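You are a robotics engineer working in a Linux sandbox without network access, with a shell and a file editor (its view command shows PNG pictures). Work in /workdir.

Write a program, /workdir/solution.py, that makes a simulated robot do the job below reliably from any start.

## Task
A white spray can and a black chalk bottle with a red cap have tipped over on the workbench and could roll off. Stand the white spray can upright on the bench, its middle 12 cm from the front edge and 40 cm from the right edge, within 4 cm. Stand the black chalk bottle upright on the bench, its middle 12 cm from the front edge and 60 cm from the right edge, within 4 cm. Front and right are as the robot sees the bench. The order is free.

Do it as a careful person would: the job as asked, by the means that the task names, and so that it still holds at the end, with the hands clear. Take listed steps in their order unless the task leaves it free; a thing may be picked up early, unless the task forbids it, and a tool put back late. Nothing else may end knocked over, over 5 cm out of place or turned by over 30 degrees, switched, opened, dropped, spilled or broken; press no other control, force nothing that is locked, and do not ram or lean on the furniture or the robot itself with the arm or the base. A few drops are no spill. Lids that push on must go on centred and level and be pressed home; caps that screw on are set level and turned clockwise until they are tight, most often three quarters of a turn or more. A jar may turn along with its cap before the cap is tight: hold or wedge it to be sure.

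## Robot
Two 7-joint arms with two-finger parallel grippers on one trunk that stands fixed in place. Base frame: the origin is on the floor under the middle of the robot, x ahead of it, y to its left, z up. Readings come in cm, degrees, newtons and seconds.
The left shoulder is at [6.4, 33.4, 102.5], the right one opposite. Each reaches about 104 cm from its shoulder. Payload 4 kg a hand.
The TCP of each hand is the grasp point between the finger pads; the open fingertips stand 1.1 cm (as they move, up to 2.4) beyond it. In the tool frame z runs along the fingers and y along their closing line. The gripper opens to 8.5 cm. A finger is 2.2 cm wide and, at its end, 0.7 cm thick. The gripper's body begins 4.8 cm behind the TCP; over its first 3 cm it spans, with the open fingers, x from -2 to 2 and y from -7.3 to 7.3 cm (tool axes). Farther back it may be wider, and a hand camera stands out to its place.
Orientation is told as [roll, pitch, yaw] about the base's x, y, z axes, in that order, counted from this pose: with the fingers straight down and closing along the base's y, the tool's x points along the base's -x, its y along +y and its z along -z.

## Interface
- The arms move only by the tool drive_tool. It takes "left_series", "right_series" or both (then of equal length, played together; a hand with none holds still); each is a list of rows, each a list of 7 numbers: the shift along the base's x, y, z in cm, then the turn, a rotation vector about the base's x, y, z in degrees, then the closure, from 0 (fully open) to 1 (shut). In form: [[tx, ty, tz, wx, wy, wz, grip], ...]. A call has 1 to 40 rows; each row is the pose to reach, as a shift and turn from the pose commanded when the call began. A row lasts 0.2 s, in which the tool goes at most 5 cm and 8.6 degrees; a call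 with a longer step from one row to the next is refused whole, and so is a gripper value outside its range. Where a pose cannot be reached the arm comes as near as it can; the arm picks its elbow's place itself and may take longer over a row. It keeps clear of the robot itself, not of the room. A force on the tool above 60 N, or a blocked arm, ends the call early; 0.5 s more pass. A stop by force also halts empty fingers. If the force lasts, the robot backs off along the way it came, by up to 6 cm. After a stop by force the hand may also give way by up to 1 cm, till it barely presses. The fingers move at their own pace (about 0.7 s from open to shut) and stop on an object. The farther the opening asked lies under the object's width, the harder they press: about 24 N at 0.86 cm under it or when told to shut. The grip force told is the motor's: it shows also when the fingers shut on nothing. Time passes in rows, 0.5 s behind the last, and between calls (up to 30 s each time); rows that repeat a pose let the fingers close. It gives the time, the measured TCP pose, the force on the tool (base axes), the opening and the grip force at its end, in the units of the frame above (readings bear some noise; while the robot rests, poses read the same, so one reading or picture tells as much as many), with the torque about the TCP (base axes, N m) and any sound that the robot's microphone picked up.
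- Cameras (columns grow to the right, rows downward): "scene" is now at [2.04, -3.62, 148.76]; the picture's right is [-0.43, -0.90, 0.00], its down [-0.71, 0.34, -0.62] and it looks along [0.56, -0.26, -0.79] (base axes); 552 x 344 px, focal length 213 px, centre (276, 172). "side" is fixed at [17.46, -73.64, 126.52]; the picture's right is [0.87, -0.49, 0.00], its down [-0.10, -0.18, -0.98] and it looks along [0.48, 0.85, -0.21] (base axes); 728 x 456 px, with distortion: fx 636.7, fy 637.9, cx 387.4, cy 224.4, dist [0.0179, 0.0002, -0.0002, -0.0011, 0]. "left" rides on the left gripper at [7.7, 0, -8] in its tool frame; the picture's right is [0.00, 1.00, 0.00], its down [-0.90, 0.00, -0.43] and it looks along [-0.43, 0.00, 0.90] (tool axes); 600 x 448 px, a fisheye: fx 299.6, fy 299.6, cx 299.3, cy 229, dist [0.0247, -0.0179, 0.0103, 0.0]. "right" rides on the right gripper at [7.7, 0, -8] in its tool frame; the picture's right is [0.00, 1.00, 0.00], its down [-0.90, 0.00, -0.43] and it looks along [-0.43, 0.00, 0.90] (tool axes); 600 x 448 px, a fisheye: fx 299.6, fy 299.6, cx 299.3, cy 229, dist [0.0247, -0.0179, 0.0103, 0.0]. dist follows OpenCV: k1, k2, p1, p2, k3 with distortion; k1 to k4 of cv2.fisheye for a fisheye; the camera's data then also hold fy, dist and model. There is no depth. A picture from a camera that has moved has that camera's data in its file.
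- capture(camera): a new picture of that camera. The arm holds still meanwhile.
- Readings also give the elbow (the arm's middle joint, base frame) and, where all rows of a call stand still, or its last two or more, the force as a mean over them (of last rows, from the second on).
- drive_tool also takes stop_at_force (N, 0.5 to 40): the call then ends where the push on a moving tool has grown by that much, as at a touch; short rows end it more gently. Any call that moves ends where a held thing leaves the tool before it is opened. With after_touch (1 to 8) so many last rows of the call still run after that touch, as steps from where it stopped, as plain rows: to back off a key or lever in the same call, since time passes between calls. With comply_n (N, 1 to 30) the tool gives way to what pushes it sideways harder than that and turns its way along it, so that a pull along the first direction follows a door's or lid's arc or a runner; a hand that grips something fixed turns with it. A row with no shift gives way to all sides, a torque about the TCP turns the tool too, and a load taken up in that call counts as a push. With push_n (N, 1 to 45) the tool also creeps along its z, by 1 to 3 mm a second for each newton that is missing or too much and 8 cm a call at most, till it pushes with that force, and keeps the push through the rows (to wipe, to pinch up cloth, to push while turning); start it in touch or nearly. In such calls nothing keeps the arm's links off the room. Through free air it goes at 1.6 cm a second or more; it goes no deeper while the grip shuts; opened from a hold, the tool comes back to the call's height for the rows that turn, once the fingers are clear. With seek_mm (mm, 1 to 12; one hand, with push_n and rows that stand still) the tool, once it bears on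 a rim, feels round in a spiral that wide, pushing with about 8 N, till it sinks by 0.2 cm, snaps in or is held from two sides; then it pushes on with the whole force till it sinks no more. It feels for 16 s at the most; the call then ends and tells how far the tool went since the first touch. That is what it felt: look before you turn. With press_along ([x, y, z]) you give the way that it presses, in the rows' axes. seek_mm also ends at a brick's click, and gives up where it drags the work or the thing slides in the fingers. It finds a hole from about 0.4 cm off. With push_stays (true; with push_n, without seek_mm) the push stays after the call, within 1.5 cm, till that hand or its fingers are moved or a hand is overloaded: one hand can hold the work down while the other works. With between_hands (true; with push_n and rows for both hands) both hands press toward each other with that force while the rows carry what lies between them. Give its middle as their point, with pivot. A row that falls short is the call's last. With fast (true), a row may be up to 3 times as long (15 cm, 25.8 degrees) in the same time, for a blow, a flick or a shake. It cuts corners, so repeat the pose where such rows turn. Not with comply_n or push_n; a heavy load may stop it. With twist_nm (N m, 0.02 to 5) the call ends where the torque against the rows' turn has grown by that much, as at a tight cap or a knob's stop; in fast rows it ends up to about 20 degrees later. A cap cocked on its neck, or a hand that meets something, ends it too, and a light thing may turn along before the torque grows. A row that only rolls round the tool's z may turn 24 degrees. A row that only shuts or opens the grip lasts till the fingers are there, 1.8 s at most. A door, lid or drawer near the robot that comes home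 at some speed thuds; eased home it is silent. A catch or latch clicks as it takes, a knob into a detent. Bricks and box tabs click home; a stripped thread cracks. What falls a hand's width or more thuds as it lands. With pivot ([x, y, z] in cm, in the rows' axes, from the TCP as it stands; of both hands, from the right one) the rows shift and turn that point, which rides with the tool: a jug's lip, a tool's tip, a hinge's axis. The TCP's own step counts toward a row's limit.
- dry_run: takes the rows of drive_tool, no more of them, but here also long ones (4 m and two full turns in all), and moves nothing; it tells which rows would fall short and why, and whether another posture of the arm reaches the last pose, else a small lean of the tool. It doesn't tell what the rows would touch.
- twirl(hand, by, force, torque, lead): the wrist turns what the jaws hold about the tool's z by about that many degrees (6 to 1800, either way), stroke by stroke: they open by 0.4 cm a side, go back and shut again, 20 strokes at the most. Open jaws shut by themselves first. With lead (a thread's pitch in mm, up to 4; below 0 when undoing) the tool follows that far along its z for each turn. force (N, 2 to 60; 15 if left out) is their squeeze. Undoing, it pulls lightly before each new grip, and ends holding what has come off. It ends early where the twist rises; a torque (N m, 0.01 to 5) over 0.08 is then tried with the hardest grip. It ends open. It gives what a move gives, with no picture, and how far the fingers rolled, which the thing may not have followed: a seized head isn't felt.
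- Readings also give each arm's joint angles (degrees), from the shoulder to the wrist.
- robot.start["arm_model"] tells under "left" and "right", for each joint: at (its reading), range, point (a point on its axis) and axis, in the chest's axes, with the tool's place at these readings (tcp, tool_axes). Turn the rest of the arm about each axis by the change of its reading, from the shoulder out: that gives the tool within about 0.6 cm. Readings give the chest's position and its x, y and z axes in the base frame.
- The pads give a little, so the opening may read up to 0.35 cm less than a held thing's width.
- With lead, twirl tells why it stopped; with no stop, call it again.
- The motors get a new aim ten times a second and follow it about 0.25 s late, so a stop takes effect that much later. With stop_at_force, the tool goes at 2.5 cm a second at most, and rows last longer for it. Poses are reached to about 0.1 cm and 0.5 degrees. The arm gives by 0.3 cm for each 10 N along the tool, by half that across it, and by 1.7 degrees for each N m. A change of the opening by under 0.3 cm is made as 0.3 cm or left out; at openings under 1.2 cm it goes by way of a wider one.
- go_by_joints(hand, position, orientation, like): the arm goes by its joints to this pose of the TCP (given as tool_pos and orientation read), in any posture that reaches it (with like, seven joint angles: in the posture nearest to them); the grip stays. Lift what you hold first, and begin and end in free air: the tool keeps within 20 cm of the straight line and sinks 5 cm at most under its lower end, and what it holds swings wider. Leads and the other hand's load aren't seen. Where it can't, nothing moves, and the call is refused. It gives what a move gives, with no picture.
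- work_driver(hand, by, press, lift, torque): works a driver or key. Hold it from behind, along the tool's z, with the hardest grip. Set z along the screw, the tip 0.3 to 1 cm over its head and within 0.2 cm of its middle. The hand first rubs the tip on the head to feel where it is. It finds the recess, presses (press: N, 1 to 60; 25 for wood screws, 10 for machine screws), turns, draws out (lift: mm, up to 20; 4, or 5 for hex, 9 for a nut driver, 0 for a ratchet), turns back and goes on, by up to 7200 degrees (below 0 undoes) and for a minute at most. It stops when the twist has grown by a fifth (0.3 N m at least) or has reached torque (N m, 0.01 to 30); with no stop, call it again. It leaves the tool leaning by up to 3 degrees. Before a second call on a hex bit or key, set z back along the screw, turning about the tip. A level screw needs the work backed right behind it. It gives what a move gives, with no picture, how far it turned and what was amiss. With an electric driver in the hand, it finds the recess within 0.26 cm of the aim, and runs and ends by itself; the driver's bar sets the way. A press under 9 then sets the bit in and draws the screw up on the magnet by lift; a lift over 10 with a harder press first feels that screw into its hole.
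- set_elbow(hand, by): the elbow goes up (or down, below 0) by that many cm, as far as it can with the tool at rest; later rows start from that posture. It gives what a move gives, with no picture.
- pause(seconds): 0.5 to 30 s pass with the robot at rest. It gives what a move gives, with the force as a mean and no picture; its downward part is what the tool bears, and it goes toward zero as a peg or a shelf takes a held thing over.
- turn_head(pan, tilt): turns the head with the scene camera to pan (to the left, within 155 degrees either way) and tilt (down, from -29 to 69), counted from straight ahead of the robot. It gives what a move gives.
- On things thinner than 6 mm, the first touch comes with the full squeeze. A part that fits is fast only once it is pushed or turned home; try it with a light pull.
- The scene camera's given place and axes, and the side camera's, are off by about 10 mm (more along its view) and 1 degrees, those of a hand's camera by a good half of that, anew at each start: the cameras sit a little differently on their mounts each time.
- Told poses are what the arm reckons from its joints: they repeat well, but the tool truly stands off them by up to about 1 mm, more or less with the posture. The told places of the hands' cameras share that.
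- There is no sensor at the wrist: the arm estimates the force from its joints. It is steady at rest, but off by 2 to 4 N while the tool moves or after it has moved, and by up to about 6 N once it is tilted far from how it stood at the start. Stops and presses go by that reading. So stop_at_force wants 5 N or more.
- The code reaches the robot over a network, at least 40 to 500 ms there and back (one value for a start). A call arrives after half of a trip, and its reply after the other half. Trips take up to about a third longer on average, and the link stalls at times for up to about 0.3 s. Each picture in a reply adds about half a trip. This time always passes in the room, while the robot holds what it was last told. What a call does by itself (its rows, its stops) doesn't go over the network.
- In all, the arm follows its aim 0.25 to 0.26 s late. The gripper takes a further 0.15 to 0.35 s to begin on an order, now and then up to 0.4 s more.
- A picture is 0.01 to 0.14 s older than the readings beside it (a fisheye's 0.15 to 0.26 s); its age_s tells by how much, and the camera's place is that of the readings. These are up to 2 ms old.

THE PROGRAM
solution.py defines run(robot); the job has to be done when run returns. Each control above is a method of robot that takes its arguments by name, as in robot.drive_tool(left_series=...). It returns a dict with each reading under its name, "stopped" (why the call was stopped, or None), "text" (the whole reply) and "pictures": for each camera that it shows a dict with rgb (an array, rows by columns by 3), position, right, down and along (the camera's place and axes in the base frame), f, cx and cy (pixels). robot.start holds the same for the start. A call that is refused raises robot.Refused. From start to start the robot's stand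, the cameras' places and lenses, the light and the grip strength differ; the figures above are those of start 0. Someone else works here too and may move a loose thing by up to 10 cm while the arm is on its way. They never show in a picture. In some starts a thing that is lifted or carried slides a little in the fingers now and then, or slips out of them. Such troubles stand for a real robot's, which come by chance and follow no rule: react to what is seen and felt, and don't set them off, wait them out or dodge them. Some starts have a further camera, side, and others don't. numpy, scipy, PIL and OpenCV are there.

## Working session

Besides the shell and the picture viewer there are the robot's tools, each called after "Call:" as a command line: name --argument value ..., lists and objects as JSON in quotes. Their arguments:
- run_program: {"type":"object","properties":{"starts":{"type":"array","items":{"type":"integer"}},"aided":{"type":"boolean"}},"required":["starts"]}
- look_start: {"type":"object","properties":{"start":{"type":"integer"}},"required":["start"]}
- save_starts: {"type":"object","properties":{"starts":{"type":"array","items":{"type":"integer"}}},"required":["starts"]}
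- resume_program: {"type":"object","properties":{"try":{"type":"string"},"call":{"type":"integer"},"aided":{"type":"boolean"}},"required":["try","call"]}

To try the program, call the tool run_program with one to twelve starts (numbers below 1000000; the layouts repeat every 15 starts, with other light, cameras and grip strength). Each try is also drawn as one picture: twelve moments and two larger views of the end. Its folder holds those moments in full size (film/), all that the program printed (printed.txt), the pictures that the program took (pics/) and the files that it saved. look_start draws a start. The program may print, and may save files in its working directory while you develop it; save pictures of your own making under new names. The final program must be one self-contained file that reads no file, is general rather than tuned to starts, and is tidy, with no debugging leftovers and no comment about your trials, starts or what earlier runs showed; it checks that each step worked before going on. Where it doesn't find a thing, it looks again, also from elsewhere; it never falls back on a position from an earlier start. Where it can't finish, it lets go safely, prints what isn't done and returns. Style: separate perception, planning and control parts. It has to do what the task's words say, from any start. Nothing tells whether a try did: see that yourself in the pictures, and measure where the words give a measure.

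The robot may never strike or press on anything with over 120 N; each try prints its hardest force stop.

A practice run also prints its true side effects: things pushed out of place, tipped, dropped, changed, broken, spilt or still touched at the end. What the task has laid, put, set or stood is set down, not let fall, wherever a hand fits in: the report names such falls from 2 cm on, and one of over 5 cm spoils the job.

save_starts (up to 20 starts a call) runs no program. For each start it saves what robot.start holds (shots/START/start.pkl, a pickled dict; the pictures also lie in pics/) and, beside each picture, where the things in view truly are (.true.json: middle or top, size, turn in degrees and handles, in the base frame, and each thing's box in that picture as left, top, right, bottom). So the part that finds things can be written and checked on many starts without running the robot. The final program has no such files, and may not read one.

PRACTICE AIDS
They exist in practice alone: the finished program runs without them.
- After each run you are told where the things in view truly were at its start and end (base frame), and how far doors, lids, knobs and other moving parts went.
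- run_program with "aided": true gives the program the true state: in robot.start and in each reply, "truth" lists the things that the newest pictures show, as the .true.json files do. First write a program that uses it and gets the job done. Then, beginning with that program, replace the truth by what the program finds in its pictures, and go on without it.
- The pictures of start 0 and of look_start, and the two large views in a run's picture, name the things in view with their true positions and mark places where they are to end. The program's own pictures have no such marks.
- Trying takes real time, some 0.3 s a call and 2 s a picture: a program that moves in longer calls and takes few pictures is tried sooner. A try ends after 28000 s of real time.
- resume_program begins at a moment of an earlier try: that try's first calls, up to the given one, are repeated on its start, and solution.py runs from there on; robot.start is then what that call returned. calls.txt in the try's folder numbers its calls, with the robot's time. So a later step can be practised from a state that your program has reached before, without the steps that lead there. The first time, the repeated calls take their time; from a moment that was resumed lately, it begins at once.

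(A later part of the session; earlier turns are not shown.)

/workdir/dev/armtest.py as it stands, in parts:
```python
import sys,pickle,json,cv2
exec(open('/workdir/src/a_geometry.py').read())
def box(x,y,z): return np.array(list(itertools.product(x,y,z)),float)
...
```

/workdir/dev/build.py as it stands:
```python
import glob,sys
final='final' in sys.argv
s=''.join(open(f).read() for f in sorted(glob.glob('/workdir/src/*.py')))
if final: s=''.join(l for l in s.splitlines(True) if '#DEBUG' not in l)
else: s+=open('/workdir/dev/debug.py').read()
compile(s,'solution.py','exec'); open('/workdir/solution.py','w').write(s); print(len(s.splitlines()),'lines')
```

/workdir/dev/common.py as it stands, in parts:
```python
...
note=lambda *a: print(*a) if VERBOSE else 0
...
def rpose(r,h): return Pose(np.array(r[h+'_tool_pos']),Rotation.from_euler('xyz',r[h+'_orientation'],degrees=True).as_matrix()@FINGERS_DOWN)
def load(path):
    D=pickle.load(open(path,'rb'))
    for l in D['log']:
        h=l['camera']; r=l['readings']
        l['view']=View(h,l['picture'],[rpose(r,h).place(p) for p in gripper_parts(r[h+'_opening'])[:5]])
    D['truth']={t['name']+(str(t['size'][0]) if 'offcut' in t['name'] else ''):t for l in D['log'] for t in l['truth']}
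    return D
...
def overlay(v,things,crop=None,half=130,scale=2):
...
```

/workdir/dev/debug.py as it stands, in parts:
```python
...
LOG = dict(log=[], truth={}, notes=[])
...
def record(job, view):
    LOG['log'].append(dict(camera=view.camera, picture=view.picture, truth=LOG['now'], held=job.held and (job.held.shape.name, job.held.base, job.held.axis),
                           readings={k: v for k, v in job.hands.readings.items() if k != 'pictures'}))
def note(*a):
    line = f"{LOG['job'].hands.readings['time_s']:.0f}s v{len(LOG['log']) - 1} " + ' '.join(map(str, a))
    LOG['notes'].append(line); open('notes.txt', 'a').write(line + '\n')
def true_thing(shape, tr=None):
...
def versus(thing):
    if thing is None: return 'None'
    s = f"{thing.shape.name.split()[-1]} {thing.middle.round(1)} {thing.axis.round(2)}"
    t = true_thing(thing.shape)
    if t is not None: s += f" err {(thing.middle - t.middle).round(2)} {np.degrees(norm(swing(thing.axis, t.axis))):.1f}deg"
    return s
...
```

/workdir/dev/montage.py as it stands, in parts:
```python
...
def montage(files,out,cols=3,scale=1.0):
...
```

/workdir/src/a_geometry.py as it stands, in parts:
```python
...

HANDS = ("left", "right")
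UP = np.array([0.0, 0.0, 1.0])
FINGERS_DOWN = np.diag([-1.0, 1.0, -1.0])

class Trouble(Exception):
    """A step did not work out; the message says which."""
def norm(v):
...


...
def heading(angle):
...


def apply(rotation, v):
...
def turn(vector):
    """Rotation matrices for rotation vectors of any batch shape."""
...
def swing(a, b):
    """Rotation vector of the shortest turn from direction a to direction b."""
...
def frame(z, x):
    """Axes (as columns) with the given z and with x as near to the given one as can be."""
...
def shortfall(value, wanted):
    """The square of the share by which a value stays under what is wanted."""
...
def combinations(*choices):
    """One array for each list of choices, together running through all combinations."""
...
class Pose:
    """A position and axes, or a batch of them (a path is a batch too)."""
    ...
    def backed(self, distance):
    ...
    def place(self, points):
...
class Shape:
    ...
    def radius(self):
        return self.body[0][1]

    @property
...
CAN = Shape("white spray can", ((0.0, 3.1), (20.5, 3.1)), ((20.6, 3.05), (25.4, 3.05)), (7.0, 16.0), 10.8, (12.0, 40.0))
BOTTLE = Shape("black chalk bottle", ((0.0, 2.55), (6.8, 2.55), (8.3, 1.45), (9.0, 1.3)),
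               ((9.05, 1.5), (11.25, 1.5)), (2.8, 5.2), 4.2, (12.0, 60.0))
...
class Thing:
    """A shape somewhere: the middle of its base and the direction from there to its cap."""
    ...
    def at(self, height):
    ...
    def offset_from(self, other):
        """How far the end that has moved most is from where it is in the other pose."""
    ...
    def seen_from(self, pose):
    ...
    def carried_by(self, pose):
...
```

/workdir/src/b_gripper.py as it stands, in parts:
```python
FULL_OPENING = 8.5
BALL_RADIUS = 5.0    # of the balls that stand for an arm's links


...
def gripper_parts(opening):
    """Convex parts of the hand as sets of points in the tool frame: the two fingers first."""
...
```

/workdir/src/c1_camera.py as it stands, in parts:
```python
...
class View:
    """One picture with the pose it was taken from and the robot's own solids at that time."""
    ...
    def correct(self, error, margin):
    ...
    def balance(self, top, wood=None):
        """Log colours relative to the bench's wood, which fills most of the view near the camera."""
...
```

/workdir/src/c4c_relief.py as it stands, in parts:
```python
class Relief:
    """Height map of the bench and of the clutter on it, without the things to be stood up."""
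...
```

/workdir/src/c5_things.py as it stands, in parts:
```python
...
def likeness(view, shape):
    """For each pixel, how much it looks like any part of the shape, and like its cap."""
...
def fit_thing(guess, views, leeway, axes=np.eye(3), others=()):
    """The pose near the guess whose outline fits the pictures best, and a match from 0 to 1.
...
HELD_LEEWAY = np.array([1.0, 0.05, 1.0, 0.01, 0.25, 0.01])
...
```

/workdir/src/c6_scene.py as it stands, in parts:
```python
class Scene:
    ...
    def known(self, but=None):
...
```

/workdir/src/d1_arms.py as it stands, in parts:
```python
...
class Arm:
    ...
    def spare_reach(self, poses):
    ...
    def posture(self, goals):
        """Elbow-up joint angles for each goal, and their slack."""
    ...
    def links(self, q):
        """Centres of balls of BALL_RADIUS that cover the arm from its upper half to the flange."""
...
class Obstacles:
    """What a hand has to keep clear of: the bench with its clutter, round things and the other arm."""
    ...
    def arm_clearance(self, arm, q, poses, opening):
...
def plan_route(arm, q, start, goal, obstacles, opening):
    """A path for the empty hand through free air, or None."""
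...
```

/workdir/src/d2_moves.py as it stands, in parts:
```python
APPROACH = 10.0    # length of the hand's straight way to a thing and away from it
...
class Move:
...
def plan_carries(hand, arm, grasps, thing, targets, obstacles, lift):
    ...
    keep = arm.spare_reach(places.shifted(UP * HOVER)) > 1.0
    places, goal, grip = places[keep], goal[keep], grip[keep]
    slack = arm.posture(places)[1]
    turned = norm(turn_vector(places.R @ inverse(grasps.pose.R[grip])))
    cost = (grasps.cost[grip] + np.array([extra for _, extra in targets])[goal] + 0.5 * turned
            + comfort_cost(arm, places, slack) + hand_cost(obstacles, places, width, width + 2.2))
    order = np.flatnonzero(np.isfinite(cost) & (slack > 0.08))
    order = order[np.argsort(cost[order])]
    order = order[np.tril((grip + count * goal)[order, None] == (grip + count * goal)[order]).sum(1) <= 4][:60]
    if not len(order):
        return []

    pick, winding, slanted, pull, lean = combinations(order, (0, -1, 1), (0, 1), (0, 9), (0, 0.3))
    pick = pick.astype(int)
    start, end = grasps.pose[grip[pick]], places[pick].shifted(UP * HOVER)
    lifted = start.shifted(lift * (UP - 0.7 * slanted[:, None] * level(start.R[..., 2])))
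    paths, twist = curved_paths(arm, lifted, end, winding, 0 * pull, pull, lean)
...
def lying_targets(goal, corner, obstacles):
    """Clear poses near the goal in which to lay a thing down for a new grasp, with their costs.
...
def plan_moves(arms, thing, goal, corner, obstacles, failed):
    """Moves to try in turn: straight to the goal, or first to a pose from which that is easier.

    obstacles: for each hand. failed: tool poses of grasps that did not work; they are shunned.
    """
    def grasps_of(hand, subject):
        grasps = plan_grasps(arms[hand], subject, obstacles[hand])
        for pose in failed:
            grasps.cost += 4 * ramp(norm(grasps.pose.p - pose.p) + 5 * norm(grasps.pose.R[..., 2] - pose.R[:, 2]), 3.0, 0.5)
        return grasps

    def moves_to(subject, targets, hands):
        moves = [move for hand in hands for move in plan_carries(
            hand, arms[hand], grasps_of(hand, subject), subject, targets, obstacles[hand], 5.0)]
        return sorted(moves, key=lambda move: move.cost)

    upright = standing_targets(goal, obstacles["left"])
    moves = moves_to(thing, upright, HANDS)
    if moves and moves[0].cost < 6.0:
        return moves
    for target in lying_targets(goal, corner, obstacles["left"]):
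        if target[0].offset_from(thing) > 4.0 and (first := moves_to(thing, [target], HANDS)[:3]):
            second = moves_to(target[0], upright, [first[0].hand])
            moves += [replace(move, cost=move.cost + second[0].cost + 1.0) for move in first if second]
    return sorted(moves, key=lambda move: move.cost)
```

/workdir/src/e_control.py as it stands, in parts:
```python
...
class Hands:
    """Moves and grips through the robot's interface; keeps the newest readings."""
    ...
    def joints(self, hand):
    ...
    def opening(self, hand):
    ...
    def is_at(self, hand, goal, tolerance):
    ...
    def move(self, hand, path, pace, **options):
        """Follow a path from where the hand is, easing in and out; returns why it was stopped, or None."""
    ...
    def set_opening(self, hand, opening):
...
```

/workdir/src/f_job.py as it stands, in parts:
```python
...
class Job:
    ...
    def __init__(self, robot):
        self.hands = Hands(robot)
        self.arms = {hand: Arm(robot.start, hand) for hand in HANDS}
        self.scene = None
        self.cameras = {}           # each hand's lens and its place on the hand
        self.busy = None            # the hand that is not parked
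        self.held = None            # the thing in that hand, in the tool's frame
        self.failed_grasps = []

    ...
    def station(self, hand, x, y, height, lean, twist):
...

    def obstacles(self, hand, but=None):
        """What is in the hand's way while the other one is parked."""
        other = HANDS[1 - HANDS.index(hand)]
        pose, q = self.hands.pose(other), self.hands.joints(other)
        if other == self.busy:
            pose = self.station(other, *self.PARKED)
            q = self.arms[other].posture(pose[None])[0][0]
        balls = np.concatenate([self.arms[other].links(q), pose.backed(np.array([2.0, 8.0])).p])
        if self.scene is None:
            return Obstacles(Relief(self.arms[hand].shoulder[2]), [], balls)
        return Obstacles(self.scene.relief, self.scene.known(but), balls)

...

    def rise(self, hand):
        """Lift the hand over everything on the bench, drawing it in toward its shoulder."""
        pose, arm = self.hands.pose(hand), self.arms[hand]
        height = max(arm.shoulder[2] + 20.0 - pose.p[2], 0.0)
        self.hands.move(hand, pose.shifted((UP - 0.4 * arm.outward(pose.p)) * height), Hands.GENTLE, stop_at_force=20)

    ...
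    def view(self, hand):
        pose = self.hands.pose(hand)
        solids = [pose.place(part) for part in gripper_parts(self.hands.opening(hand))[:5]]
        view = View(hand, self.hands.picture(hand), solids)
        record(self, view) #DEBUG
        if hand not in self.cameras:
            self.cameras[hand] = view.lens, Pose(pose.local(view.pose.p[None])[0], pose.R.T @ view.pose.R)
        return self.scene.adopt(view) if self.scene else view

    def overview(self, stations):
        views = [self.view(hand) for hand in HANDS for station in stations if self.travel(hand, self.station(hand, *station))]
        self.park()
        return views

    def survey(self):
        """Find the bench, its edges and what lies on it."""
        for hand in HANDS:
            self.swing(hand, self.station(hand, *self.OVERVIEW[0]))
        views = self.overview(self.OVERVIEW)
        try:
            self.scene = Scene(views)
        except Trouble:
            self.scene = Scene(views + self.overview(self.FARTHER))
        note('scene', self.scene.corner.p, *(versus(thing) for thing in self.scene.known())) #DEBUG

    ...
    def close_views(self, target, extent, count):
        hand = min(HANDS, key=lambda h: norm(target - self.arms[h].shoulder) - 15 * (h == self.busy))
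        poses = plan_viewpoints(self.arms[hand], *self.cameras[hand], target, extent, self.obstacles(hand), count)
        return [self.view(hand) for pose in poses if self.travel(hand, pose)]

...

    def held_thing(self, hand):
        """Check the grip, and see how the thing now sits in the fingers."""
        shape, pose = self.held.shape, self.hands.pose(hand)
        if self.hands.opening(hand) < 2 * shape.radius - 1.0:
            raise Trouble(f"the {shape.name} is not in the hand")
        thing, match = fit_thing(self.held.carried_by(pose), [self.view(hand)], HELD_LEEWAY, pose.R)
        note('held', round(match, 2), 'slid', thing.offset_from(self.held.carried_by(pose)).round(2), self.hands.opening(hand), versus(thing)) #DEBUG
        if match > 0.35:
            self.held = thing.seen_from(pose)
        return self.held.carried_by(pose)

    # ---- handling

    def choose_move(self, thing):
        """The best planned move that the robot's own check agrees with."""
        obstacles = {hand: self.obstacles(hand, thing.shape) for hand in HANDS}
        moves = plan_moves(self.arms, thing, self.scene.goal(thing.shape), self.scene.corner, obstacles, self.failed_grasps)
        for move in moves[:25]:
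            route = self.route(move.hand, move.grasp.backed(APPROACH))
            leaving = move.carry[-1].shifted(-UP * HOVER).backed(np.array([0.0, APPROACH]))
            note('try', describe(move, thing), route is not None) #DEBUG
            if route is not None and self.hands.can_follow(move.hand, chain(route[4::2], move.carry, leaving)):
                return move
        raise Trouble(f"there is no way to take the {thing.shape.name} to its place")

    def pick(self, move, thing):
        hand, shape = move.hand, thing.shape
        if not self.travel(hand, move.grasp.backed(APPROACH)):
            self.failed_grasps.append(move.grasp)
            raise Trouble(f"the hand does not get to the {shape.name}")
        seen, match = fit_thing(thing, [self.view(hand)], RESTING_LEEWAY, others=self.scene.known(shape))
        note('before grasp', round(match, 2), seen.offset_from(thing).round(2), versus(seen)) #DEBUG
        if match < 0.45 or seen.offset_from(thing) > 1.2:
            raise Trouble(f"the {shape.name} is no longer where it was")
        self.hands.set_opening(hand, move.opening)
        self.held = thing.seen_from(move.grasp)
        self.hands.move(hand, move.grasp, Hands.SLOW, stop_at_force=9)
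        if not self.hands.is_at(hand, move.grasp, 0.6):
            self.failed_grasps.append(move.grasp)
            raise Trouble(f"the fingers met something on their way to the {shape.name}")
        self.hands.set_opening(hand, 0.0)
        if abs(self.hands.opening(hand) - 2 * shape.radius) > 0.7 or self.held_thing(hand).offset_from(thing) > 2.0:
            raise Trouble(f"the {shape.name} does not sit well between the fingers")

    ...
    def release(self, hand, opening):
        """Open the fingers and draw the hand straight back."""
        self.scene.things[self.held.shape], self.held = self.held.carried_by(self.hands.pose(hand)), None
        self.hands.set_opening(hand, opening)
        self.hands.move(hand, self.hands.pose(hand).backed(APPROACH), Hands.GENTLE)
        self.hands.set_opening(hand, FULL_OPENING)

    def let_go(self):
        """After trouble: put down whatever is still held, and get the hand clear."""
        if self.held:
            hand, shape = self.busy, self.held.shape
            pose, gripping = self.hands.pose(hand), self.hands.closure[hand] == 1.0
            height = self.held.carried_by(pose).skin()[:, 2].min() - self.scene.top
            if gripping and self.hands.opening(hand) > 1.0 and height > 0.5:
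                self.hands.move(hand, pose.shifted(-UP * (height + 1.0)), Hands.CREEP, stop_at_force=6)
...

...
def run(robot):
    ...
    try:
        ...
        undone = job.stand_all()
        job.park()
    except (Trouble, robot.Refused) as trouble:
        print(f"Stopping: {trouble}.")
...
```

```bash
cd /workdir/runs/006_start0; cat printed.txt; cut -c1-260 notes.txt
```

```text
58s v9 cal 4562 2042 0.12
58s v9    fits [(array([71.8, -5. , 91.6]), 0.89), (array([ 97.8, -18.5,  93.7]), 0.28), (array([ 99.3, -24.1,  92.5]), 0.31)]
58s v9    cap 0.25
58s v9    fits [(array([80.3,  8.2, 90.9]), 0.83), (array([ 76.9, -27.2,  89. ]), 0.36), (array([97.2,  8.5, 89.2]), 0.19)]
58s v9 scene [ 42.   -69.74  88.28] can [71.8 -5.  91.4] [-0.63  0.77 -0.  ] err [0.08 0.05 0.28] 0.2deg bottle [80.4  8.2 90.8] [ 0.33 -0.95  0.  ] err [0.06 0.02 0.33] 2.0deg
103s v14    fits [(array([71.8, -5. , 91.4]), 0.91), (array([74.2, -7.8, 90.6]), 0.77), (array([70.6, -3.6, 91.4]), 0.86)]
103s v14    cap -0.254
103s v14 inspected can [71.8 -5.  91.4] [-0.63  0.78 -0.  ] err [ 0.02 -0.02  0.28] 0.2deg
103s v14 try right c1.5 t23 phi7 cam-1 s11.5 b0.3 o8.4 endz[-0.03  0.92 -0.38] tgt[ 54. -30. 101.][0. 0. 1.] True
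103s v14 dry every row is in reach
120s v15 before grasp 0.93 0.38 can [71.5 -4.8 91.4] [-0.63  0.78 -0.  ] err [-0.25  0.25  0.28] 0.3deg
130s v16 held 0.65 slid 0.36 6.16 can [71.7 -5.  91.2] [-0.62  0.79 -0.01] err [-0.06 -0.01  0.23] 1.2deg
136s v16 carried None True [-48.  51. -40.  79. -33.  84. -63.]
136s v17 held 0.48 slid 7.49 6.16 can [ 54.  -32.5 103.1] [ 0.02 -0.34  0.94] err [ 0.11 -3.09 -0.78] 20.0deg
136s v17 dry every row is in reach
140s v17 carried None True [-41.  39. -37.  81. -25.  77. -71.]
140s v18 held 0.44 slid 4.56 6.16 can [ 54.  -27.8 103.7] [-0.01  0.21  0.98] err [ 0.02 -1.19 -0.09] 8.0deg
140s v18 dry every row is in reach
143s v18 carried None True [-46.  46. -39.  80. -30.  81. -66.]
143s v19 held 0.31 slid 14.04 6.16 can [ 54.  -33.6 100.3] [ 0.02 -0.66  0.75] err [ 0.03 -4.99 -4.  ] 49.5deg
148s v19 lowered stopped in row 21 (right hand): the force on the tool changed by as much as was asked; the commanded pose now lies on the row's line, as far along as the tool got [0.01 0.06 0.7 ] [0.3, -2.8, -4.7]
148s v20 held 0.21 slid 12.12 6.16 can [ 54.  -34.   97.9] [ 0.01 -0.54  0.84] err [ 0.02 -5.48 -3.1 ] 40.5deg
172s v24    fits [(array([ 54.1, -30.3, 100.8]), 0.9), (array([ 60.6, -24.1,  93.7]), 0.07), (array([ 57.6, -36.5,  93.2]), 0.22)]
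172s v24    cap 0.259
172s v24 inspected can [ 54.  -30.3 101. ] [-0. -0.  1.] err [ 0.02 -0.03  0.28] 0.0deg
193s v29    fits [(array([80.3,  8.1, 90.8]), 0.88), (array([100.1,   6.9,  84. ]), 0.26), (array([101.3,  -3.8,  85.8]), 0.08)]
193s v29 inspected bottle [80.3  8.1 90.8] [ 0.33 -0.95  0.  ] err [ 0.   -0.01  0.33] 1.9deg
193s v29 try left c7.9 t-7 phi-21 cam-1 s2.8 b1.1 o7.3 endz[-0.03 -0.21 -0.98] tgt[ 55. -10.  91.][-0.9 -0.5  0. ] True
193s v29 dry every row is in reach
234s v30 before grasp 0.86 0.52 bottle [80.6  7.7 90.8] [ 0.33 -0.94  0.  ] err [ 0.3  -0.42  0.33] 1.7deg
244s v31 held 0.62 slid 1.14 5.05 bottle [80.8  7.6 90.5] [ 0.36 -0.93 -0.1 ] err [ 0.28 -0.5   0.03] 6.2deg
250s v31 carried None True [ 22.  52. -32.  50.  14.  76. -73.]
250s v32 held 0.6 slid 0.56 5.05 bottle [ 54.5 -10.2  93.6] [-0.86 -0.5  -0.03] err [-0.47 -0.36  0.17] 1.9deg
255s v32 lowered stopped in row 20 (left hand): the force on the tool changed by as much as was asked; the commanded pose now lies on the row's line, as far along as the tool got [ 0.03 -0.04  1.08] [1.8, 0.8, -0.3]
255s v33 held 0.63 slid 0.39 5.05 bottle [ 54.5 -10.3  90.6] [-0.87 -0.5   0.  ] err [-0.44 -0.44 -0.05] 1.2deg
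277s v38    fits [(array([54.9, -9.8, 90.7]), 0.89), (array([54.9, -9.8, 90.7]), 0.89), (array([ 50.6, -12.7,  86.2]), 0.38)]
277s v38 inspected bottle [54.9 -9.8 90.8] [-0.87 -0.48 -0.  ] err [-0.02  0.03  0.23] 0.3deg
277s v38 try left c1.8 t45 phi-0 cam-1 s4.6 b0.3 o7.3 endz[ 0.17 -0.69 -0.71] tgt[ 54. -10.  94.][0. 0. 1.] True
277s v38 dry every row is in reach
296s v39 before grasp 0.9 0.28 bottle [ 54.8 -10.   90.8] [-0.87 -0.49  0.  ] err [-0.18 -0.18  0.23] 0.1deg
306s v40 held 0.66 slid 0.84 5.05 bottle [54.9 -9.9 90.3] [-0.87 -0.48  0.05] err [-0.07 -0.1  -0.28] 2.7deg
313s v40 carried None True [  -5.   45.  -52.   95.    5.   20. -136.]
313s v41 held 0.66 slid 0.44 5.05 bottle [ 54.1 -10.2  97.2] [-0.03  0.11  0.99] err [ 0.01 -0.17  0.36] 6.5deg
313s v41 dry every row is in reach
316s v41 carried None True [   1.   42.  -46.   90.    6.   28. -139.]
316s v42 held 0.66 slid 0.24 5.05 bottle [54.  -9.7 96.9] [-0.    0.01  1.  ] err [ 0.04 -0.12  0.37] 7.8deg
321s v42 lowered stopped in row 18 (left hand): the force on the tool changed by as much as was asked; the commanded pose now lies on the row's line, as far along as the tool got [0.02 0.06 1.26] [4.0, 1.7, 0.5]
321s v43 held 0.63 slid 1.15 5.05 bottle [53.9 -9.3 93.8] [-0.03  0.15  0.99] err [-0.09  0.13  0.07] 14.8deg
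341s v47    fits [(array([53.9, -8.8, 93.7]), 0.77), (array([56.5, -7.5, 91.4]), -0.01), (array([ 54.1, -11.6,  91.1]), -0.02)]
341s v47 inspected bottle [53.7 -8.7 93.9] [-0.  0.  1.] err [-0.06 -0.01  0.33] 0.0deg
366s v51    fits [(array([ 54.1, -30.3, 100.9]), 0.89), (array([ 57.7, -34.6,  93.1]), 0.26), (array([ 55.8, -24.6,  93.1]), 0.24)]
366s v51    cap 0.252
366s v51 inspected can [ 54.  -30.3 101. ] [-0. -0.  1.] err [ 0.03 -0.04  0.28] 0.0deg
```

View /workdir/runs/006_start0/film.png

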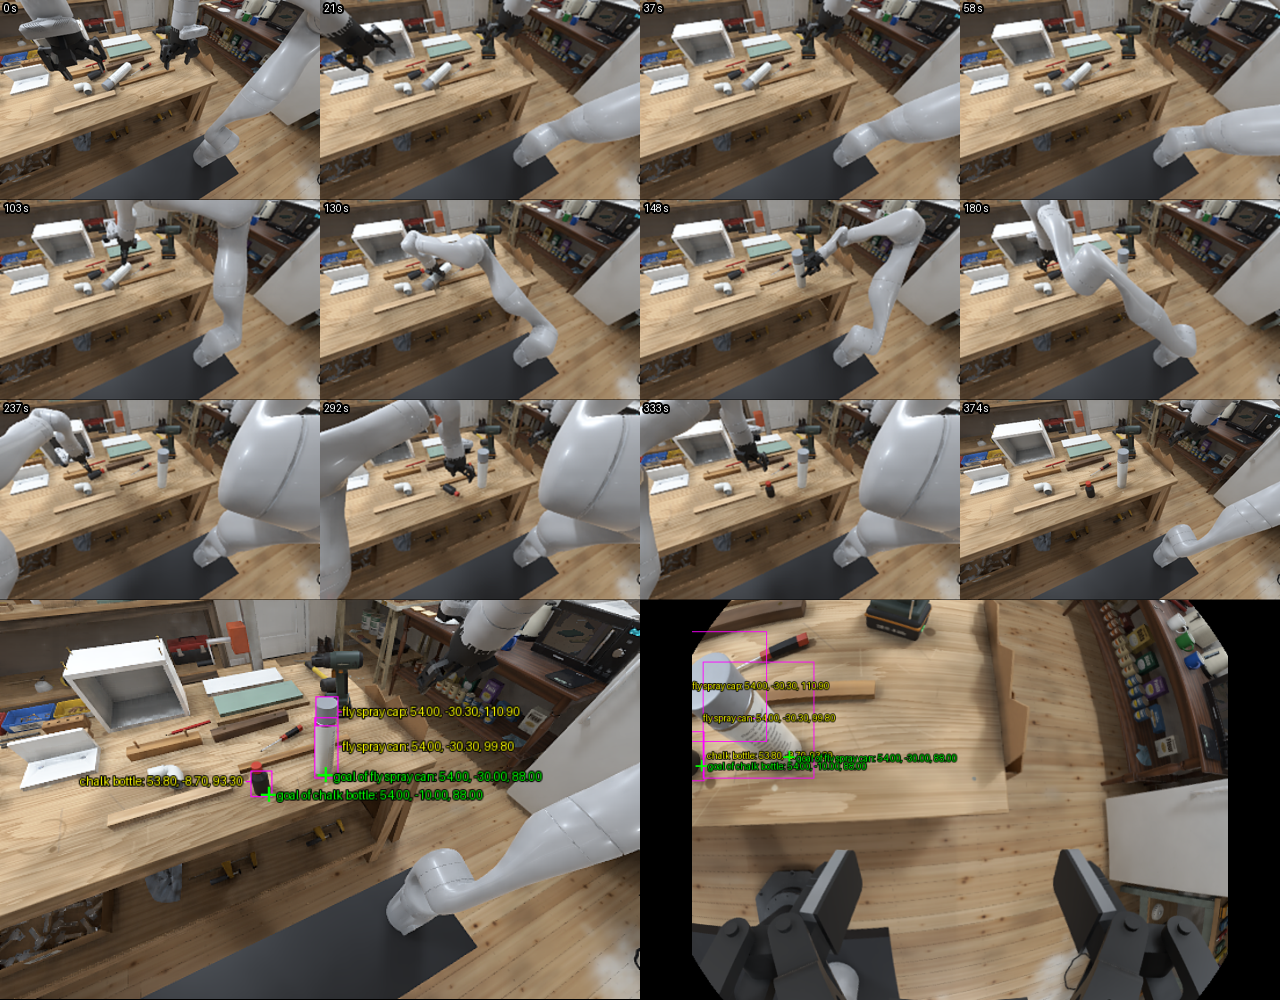

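```bash
cd /workdir/dev; cat >> common.py <<'EOF'
exec(open('/workdir/dev/debug.py').read().replace('def note(','def note_('))
def run_log(name):
    D=pickle.load(open(glob.glob(f'/workdir/runs/{name}*/log.pkl')[0],'rb')); D['z'],err_,wood=D['cal']
    class Lazy(dict):
        def __missing__(s,i):
            l=D['log'][i]; h=l['camera']; r=l['readings']
            v=View(h,l['picture'],[rpose(r,h).place(p) for p in gripper_parts(r[h+'_opening'])[:5]]); v.correct(err_[h],0.3); v.balance(D['z'],wood[h]); v.tool=rpose(r,h)
            v.truth={t['name']:t for t in l['truth']}; s[i]=v; return v
    D['V']=Lazy(); return D
EOF
cat > t_held.py <<'EOF'
from common import *
D=run_log(sys.argv[1]); ims=[]
for i in map(int,sys.argv[2:]):
    v=D['V'][i]; l=D['log'][i]; sh=CAN if l['held'][0]==CAN.name else BOTTLE
    g=Thing(sh,*l['held'][1:]).carried_by(v.tool); t=true_thing(sh,v.truth)
    ims+=[overlay(v,[t] if t else [g],scale=1),(np.dstack([likeness(v,sh)[...,0]*v.lens.clear]*2+[likeness(v,sh)[...,1]])*255).astype('uint8')]
montage(ims,'m1.png',4,0.75)
EOF
python t_held.py 006 16 17 19 31 40 42
```

```text
(no output)
```

View /workdir/dev/m1.png

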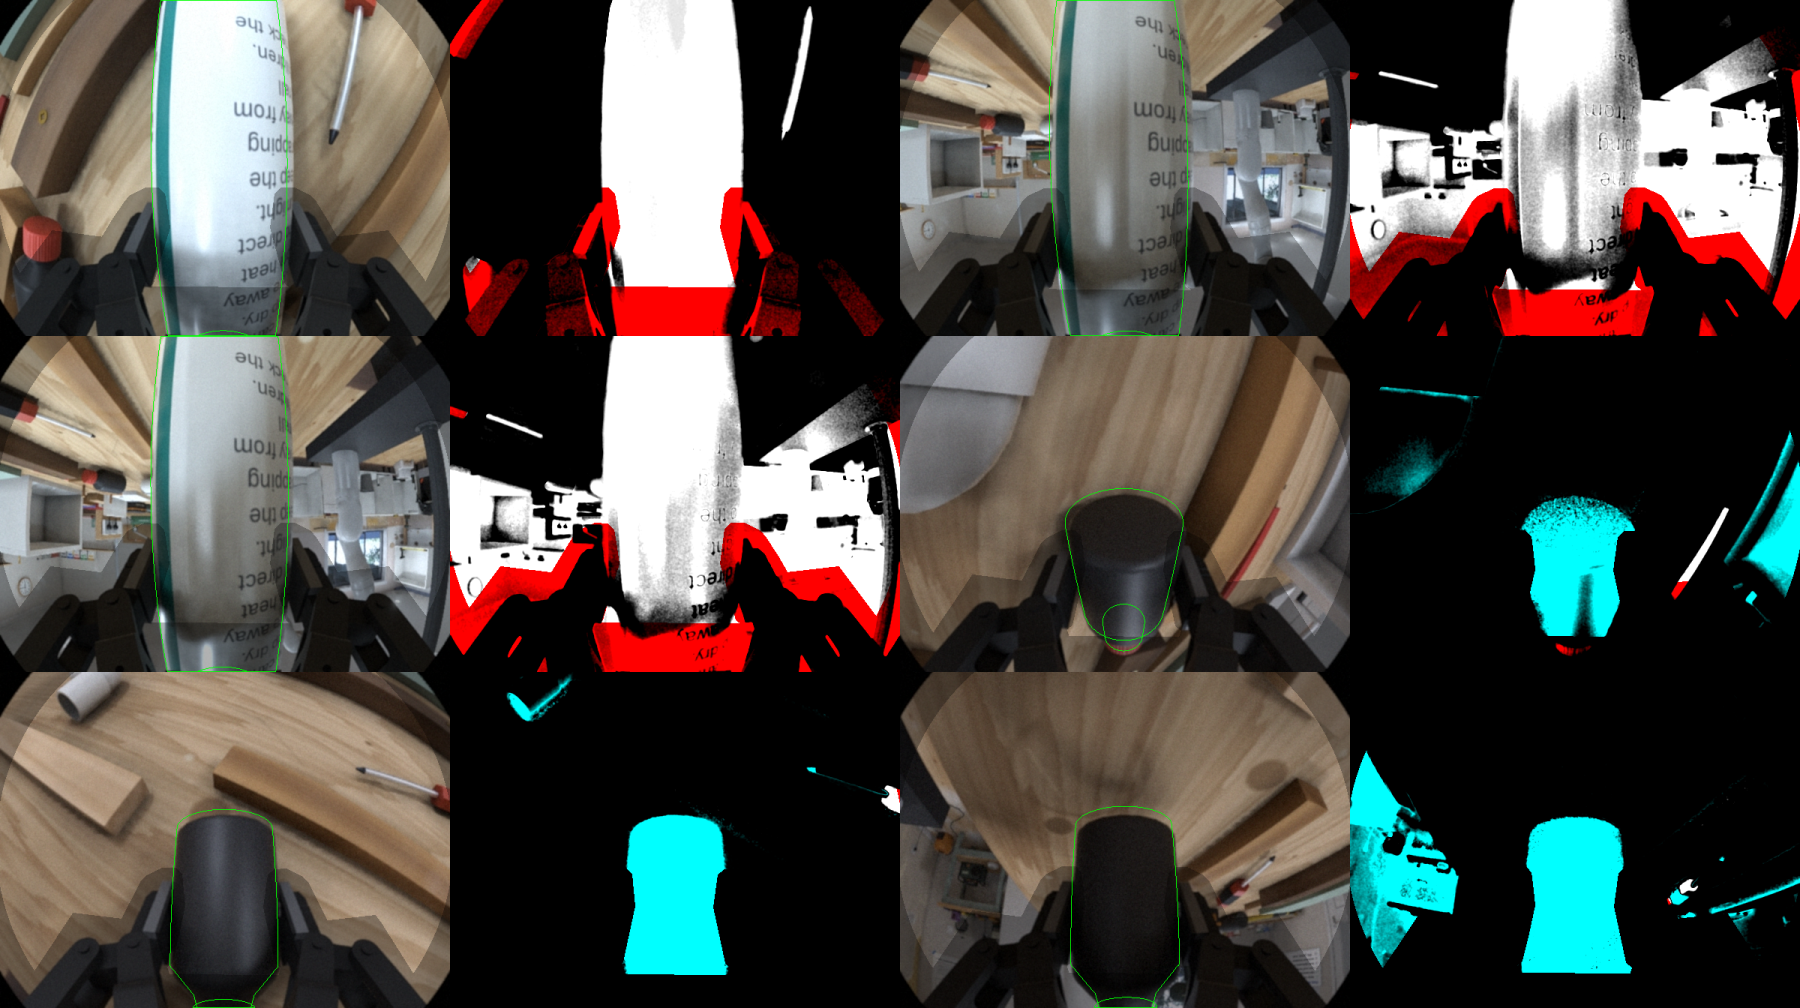

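```bash
cd /workdir; python - <<'EOF'
s=open('src/a_geometry.py').read()
s=s.replace("((0.0, 2.55), (6.8, 2.55),","((0.0, 2.2), (0.4, 2.55), (6.8, 2.55),").replace("        return self.body[0][1]\n","        return max(radius for _, radius in self.body)\n")
open('src/a_geometry.py','w').write(s)

s=open('src/d1_arms.py').read()
s+='''

def plan_watchpoints(arm, mount, target, holder, obstacles):
    """Tool poses, best first, from which the camera looks down past the side of the other hand at what it holds."""
    azimuth, elevation, distance, roll = combinations(np.arange(24) * np.pi / 12, (0.6, 0.75, 0.9, 1.05), (31, 39),
                                                      np.arange(8) * np.pi / 4)
    back = heading(azimuth) * np.cos(elevation)[:, None] + UP * np.sin(elevation)[:, None]
    axes = frame(-back, UP) @ turn(UP * roll[:, None]) @ mount.R.T
    eye = target + back * distance[:, None]
    poses = Pose(eye - apply(axes, mount.p), axes)
    q, slack = arm.posture(poses)
    sight = target + back[:, None] * np.linspace(15, 39, 7)[:, None]
    blocked = norm(sight[:, :, None] - obstacles.balls).min((1, 2)) < BALL_RADIUS + 3.0
    fine = (slack > 0.15) & (arm.spare_reach(poses) > 1.5) & ~blocked
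    fine[fine] = obstacles.arm_clearance(arm, q[fine], poses[fine], FULL_OPENING) > 6.0
    merit = (np.abs(back @ holder.R[:, 1]) + 1.2 * np.minimum(back @ holder.R[:, 2], 0.0) - 0.4 * np.maximum(back[:, 0], 0)
             + 0.6 * elevation - 0.008 * distance - 0.03 * np.abs(q[:, 6]) - 0.3 * shortfall(slack, 0.5))
    chosen = []
    while fine.any() and len(chosen) < 6:
        chosen.append(np.argmax(np.where(fine, merit, -np.inf)))
        fine &= norm(eye - eye[chosen[-1]]) > 10.0
    return [poses[index] for index in chosen]
'''
open('src/d1_arms.py','w').write(s)

s=open('src/d2_moves.py').read()
i=s.index('    for target in lying_targets')
s=s[:i]+'''    detours = [moves_to(thing, [target], HANDS)[:3] for target in lying_targets(goal, corner, obstacles["left"])
               if target[0].offset_from(thing) > 4.0]
    for first in sorted(filter(None, detours), key=lambda options: options[0].cost):
        if len(moves) > 5 and first[0].cost + 2.5 > min(move.cost for move in moves):
            break
        second = moves_to(first[0].target, upright, [first[0].hand])
        moves += [replace(move, cost=move.cost + second[0].cost + 1.0) for move in first if second]
    return sorted(moves, key=lambda move: move.cost)
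'''
s=s.replace("<= 4][:60]","<= 4][:40]")
open('src/d2_moves.py','w').write(s)

s=open('src/a_geometry.py').read()
s=s.replace('HANDS = ("left", "right")\n','HANDS = ("left", "right")\nOTHER = {"left": "right", "right": "left"}\n')
open('src/a_geometry.py','w').write(s)

s=open('src/f_job.py').read()
i=s.index('        self.busy = None            #'); j=s.index('        self.failed_grasps = []')
s=s[:i]+'''        self.parked = set(HANDS)
        self.holder = None          # the hand that is at a thing
        self.held = None            # that thing, in the tool's frame
'''+s[j:]
i=s.index('    def obstacles(self'); j=s.index('    def rise(self')
s=s[:i]+'''    def obstacles(self, hand, but=None, once_parked=False):
        """What is in the hand's way, with the other arm as it is or as it will be once parked."""
        other = OTHER[hand]
        pose, q = self.hands.pose(other), self.hands.joints(other)
        if once_parked and other not in self.parked:
            pose = self.station(other, *self.PARKED)
            q = self.arms[other].posture(pose[None])[0][0]
        balls = np.concatenate([self.arms[other].links(q), pose.place(HAND_BALLS)])
        if self.scene is None:
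            return Obstacles(Relief(self.arms[hand].shoulder[2]), [], balls)
        return Obstacles(self.scene.relief, self.scene.known(but), balls)

    def route(self, hand, goal, once_parked=False):
        return plan_route(self.arms[hand], self.hands.joints(hand), self.hands.pose(hand), goal,
                          self.obstacles(hand, None, once_parked), FULL_OPENING)

    def go(self, hand, goal):
        """Bring the empty hand to a pose; returns whether it got there."""
        path = self.route(hand, goal)
        if path is None:
            note('no route', hand, goal.p) #DEBUG
            return False
        self.parked.discard(hand)
        stopped = self.hands.move(hand, path, Hands.BRISK)
        if stopped:
            raise Trouble(f"the {hand} hand was stopped on its way: {stopped}")
        return self.hands.is_at(hand, goal, 1.5)

    def travel(self, hand, goal):
        """Like go, with the other arm out of the way first."""
        self.park(OTHER[hand])
        return self.go(hand, goal)

    def park(self, hand):
        if hand not in self.parked:
            goal = self.station(hand, *self.PARKED)
            if not self.go(hand, goal):
                self.rise(hand)
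                if not self.go(hand, goal):
                    self.swing(hand, goal)
            self.parked.add(hand)

'''+s[j:]
s=s.replace('''        solids = [pose.place(part) for part in gripper_parts(self.hands.opening(hand))[:5]]
''','''        solids = [pose.place(part) for part in gripper_parts(self.hands.opening(hand))[:5]]
        if self.holder == OTHER[hand]:
            solids += [self.hands.pose(self.holder).place(part) for part in gripper_parts(self.hands.opening(self.holder))]
''')
s=s.replace('''        views = [self.view(hand) for hand in HANDS for station in stations if self.travel(hand, self.station(hand, *station))]
        self.park()
        return views
''','''        return [self.view(hand) for hand in HANDS for station in stations if self.travel(hand, self.station(hand, *station))]
''')
s=s.replace("- 15 * (h == self.busy))","+ 8 * (h in self.parked))").replace("target, extent, self.obstacles(hand), count)","target, extent, self.obstacles(hand, None, True), count)")
i=s.index('    def held_thing(self'); j=s.index('    # ---- handling')
s=s[:i]+'''    def held_thing(self):
        """Check the grip, and let the other hand see how the thing now sits in the fingers."""
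        shape, pose, watcher = self.held.shape, self.hands.pose(self.holder), OTHER[self.holder]
        if self.hands.opening(self.holder) < 2 * shape.radius - 1.0:
            raise Trouble(f"the {shape.name} is no longer in the hand")
        expected = self.scene.things[shape] = self.held.carried_by(pose)
        points = plan_watchpoints(self.arms[watcher], self.cameras[watcher][1], expected.middle, pose, self.obstacles(watcher))
        for point in [None] * (watcher not in self.parked) + points:
            if point is None or self.go(watcher, point):
                thing, match = fit_thing(expected, [self.view(watcher)], HELD_LEEWAY, pose.R, self.scene.known(shape))
                note('held', round(match, 2), 'slid', thing.offset_from(expected).round(2), self.hands.opening(self.holder), versus(thing)) #DEBUG
                if match > 0.55:
                    self.held = thing.seen_from(pose)
                    return thing
        return expected

'''+s[j:]
s=s.replace("self.obstacles(hand, thing.shape) for hand in HANDS}","self.obstacles(hand, thing.shape, True) for hand in HANDS}")
s=s.replace("self.route(move.hand, move.grasp.backed(APPROACH))","self.route(move.hand, move.grasp.backed(APPROACH), True)")
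s=s.replace("        self.held = thing.seen_from(move.grasp)\n","        self.holder, self.held = hand, thing.seen_from(move.grasp)\n")
s=s.replace(" or self.held_thing(hand).offset_from(thing) > 2.0:",":")
s=s.replace("self.held_thing(hand)","self.held_thing()")
s=s.replace("        self.hands.set_opening(hand, FULL_OPENING)\n","        self.hands.set_opening(hand, FULL_OPENING)\n        self.holder = None\n        self.park(OTHER[hand])\n")
s=s.replace("hand, shape = self.busy, self.held.shape","hand, shape = self.holder, self.held.shape")
s=s.replace("        job.park()\n","        for hand in HANDS:\n            job.park(hand)\n")
s=s.replace('''        self.hands.set_opening(hand, 0.0)
''','''        self.hands.set_opening(hand, 0.0)
        self.view(hand); note('gripped', self.hands.opening(hand), versus(self.held.carried_by(self.hands.pose(hand)))) #DEBUG
''')
open('src/f_job.py','w').write(s)
s=open('src/b_gripper.py').read()
s=s.replace("BALL_RADIUS = 5.0    # of the balls that stand for an arm's links\n","BALL_RADIUS = 5.0    # of the balls that stand for an arm's links and its hand\nHAND_BALLS = np.array([[0, 0, -2.0], [0, 2.5, -8.0], [0, -2.5, -8.0], [6.0, 0, -11.0]])\n")
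open('src/b_gripper.py','w').write(s)
s=open('dev/debug.py').read()
s=s.replace("truth=LOG['now'], held=","truth=LOG['now'], solids=view.solids, holder=job.holder, held=")
s=s.replace("    t = true_thing(thing.shape)\n","    t = true_thing(thing.shape)\n")
s=s.replace("""{np.degrees(norm(swing(thing.axis, t.axis))):.1f}deg\"""","""{np.degrees(norm(swing(thing.axis, t.axis))):.1f}deg\"
    h = LOG['job'].holder
    if t is not None and h:
        r = t.seen_from(LOG['job'].hands.pose(h)); s += f" inhand {r.at(r.shape.balance).round(1)} {np.degrees(np.arcsin(r.axis[1:])).round(1)}\"""")
open('dev/debug.py','w').write(s)
s=open('dev/common.py').read()
s=s.replace("v=View(h,l['picture'],[rpose(r,h).place(p) for p in gripper_parts(r[h+'_opening'])[:5]]); v.correct(err_","v=View(h,l['picture'],l['solids']); v.correct(err_").replace("v.tool=rpose(r,h)","v.tool=rpose(r,l['holder'] or h)")
open('dev/common.py','w').write(s)
EOF
python dev/build.py
```

```text
1560 lines
```

Call:
run_program --starts '[1,2,3,4]' --aided true

```text
start 1: the program ran to its end; ended at 302 s after 138 calls; force stops 0; side effects: none; picture: runs/007_start1/film.png
truly, at the start (base frame, cm): fly spray can middle [77.3, 4.3, 91.1], turned 39.0 degrees; chalk bottle middle [85.2, 18.5, 90.5], turned -159.0 degrees; floor offcut middle [64.0, 27.0, 88.9], turned 90.0 degrees; fly spray cap middle [70.3, 13.0, 91.1], turned 39.0 degrees
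truly, at the end (base frame, cm): fly spray can middle [59.1, -20.0, 99.8], turned 119.0 degrees; assembly bench top [92.0, 40.0, 88.0], turned 90.0 degrees; chalk bottle middle [59.1, -0.1, 93.3], turned 138.0 degrees; fly spray cap middle [59.1, -20.0, 110.9], turned 119.0 degrees
truly, parts that move: dowel slides from 0 (shut) to 14 (open) mm: 0 at the start, 0 to 0 on the way, 0 at the end; bench impact driver chuck turns from 0 (shut) to 360 (open) degrees: -0 at the start, -0 to -0 on the way, -0 at the end; bench drill chuck turns from 0 (shut) to 360 (open) degrees: -0 at the start, -0 to -0 on the way, -0 at the end; bench drill direction switch slides from -4 (shut) to 4 (open) mm: 4 at the start, 4 to 4 on the way, 4 at the end; bench drill trigger slides from 0 (shut) to 7 (open) mm: -0 at the start, -0 to -0 on the way, -0 at the end; second old screw head turns from 0 (shut) to 360 (open) degrees: -0 at the start, -0 to -0 on the way, -0 at the end; first old screw head turns from 0 (shut) to 360 (open) degrees: -0 at the start, -0 to -0 on the way, -0 at the end; cam lock turns from 0 (shut) to 180 (open) degrees: 0 at the start, 0 to 0 on the way, 0 at the end

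start 2: the program ran to its end; ended at 332 s after 122 calls; force stops 0; side effects: none; picture: runs/007_start2/film.png
truly, at the start (base frame, cm): fly spray can middle [77.3, -0.7, 91.1], turned 39.0 degrees; assembly bench top [92.0, 35.0, 88.0], turned 90.0 degrees; chalk bottle middle [85.2, 13.5, 90.5], turned -159.0 degrees; floor offcut middle [64.0, 22.0, 88.9], turned 90.0 degrees; fly spray cap middle [70.3, 8.0, 91.1], turned 39.0 degrees; waste elbow middle [74.5, 22.5, 90.3], turned 89.0 degrees
truly, at the end (base frame, cm): fly spray can middle [59.2, -24.8, 99.8], turned 104.0 degrees; assembly bench top [92.0, 35.0, 88.0], turned 90.0 degrees; chalk bottle middle [59.1, -4.7, 93.3], turned 109.0 degrees; fly spray cap middle [59.2, -24.8, 110.9], turned 104.0 degrees
truly, parts that move: dowel slides from 0 (shut) to 14 (open) mm: 0 at the start, 0 to 0 on the way, 0 at the end; bench impact driver chuck turns from 0 (shut) to 360 (open) degrees: -0 at the start, -0 to -0 on the way, -0 at the end; bench impact driver trigger slides from 0 (shut) to 7 (open) mm: -0 at the start, -0 to -0 on the way, -0 at the end; bench impact driver direction switch slides from -4 (shut) to 4 (open) mm: 4 at the start, 4 to 4 on the way, 4 at the end; bench drill chuck turns from 0 (shut) to 360 (open) degrees: -0 at the start, -0 to -0 on the way, -0 at the end; first old screw head turns from 0 (shut) to 360 (open) degrees: -0 at the start, -0 to -0 on the way, -0 at the end; bench drill direction switch slides from -4 (shut) to 4 (open) mm: 4 at the start, 4 to 4 on the way, 4 at the end; bench drill trigger slides from 0 (shut) to 7 (open) mm: -0 at the start, -0 to -0 on the way, -0 at the end

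start 3: the program ran to its end; ended at 311 s after 120 calls; force stops 0; side effects: none; picture: runs/007_start3/film.png
truly, at the start (base frame, cm): fly spray can middle [72.3, -5.7, 91.1], turned 39.0 degrees; assembly bench top [87.0, 30.0, 88.0], turned 90.0 degrees; chalk bottle middle [80.2, 8.5, 90.5], turned -159.0 degrees; floor offcut middle [59.0, 17.0, 88.9], turned 90.0 degrees; fly spray cap middle [65.3, 3.0, 91.1], turned 39.0 degrees; waste elbow middle [69.5, 17.5, 90.3], turned 89.0 degrees; floor offcut middle [65.0, -25.0, 88.9], turned 90.0 degrees
truly, at the end (base frame, cm): fly spray can middle [54.2, -29.9, 99.8], turned 88.0 degrees; assembly bench top [87.0, 30.0, 88.0], turned 90.0 degrees; chalk bottle middle [54.1, -9.8, 93.3], turned 112.0 degrees; fly spray cap middle [54.2, -29.9, 110.9], turned 88.0 degrees
truly, parts that move: dowel slides from 0 (shut) to 14 (open) mm: 0 at the start, 0 to 0 on the way, 0 at the end; bench impact driver chuck turns from 0 (shut) to 360 (open) degrees: -0 at the start, -0 to -0 on the way, -0 at the end; bench impact driver trigger slides from 0 (shut) to 7 (open) mm: -0 at the start, -0 to -0 on the way, -0 at the end; bench impact driver direction switch slides from -4 (shut) to 4 (open) mm: 4 at the start, 4 to 4 on the way, 4 at the end; bench drill chuck turns from 0 (shut) to 360 (open) degrees: -0 at the start, -0 to -0 on the way, -0 at the end; bench drill trigger slides from 0 (shut) to 7 (open) mm: -0 at the start, -0 to -0 on the way, -0 at the end; first old screw head turns from 0 (shut) to 360 (open) degrees: -0 at the start, -0 to -0 on the way, -0 at the end; second old screw head turns from 0 (shut) to 360 (open) degrees: -0 at the start, -0 to -0 on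 the way, -0 at the end

start 4: the program ran to its end; ended at 314 s after 128 calls; force stops 0; side effects: none; picture: runs/007_start4/film.png
truly, at the start (base frame, cm): fly spray can middle [77.3, 4.3, 91.1], turned 39.0 degrees; assembly bench top [92.0, 40.0, 88.0], turned 90.0 degrees; chalk bottle middle [85.2, 18.4, 90.5], turned -159.0 degrees; floor offcut middle [64.0, 27.0, 88.9], turned 90.0 degrees; fly spray cap middle [70.3, 13.0, 91.1], turned 39.0 degrees; waste elbow middle [74.6, 27.4, 90.3], turned 89.0 degrees
truly, at the end (base frame, cm): fly spray can middle [59.0, -19.8, 99.8], turned 120.0 degrees; assembly bench top [92.0, 40.0, 88.0], turned 90.0 degrees; chalk bottle middle [59.0, -0.1, 93.3], turned 113.0 degrees; fly spray cap middle [59.0, -19.8, 110.9], turned 120.0 degrees
truly, parts that move: dowel slides from 0 (shut) to 14 (open) mm: 0 at the start, 0 to 0 on the way, 0 at the end; bench impact driver chuck turns from 0 (shut) to 360 (open) degrees: -0 at the start, -0 to -0 on the way, -0 at the end; bench drill chuck turns from 0 (shut) to 360 (open) degrees: -0 at the start, -0 to -0 on the way, -0 at the end; bench drill direction switch slides from -4 (shut) to 4 (open) mm: 4 at the start, 4 to 4 on the way, 4 at the end; bench drill trigger slides from 0 (shut) to 7 (open) mm: -0 at the start, -0 to -0 on the way, -0 at the end; second old screw head turns from 0 (shut) to 360 (open) degrees: -0 at the start, -0 to -0 on the way, -0 at the end; first old screw head turns from 0 (shut) to 360 (open) degrees: -0 at the start, -0 to -0 on the way, -0 at the end; cam lock turns from 0 (shut) to 180 (open) degrees: 0 at the start, 0 to 0 on the way, 0 at the end
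```

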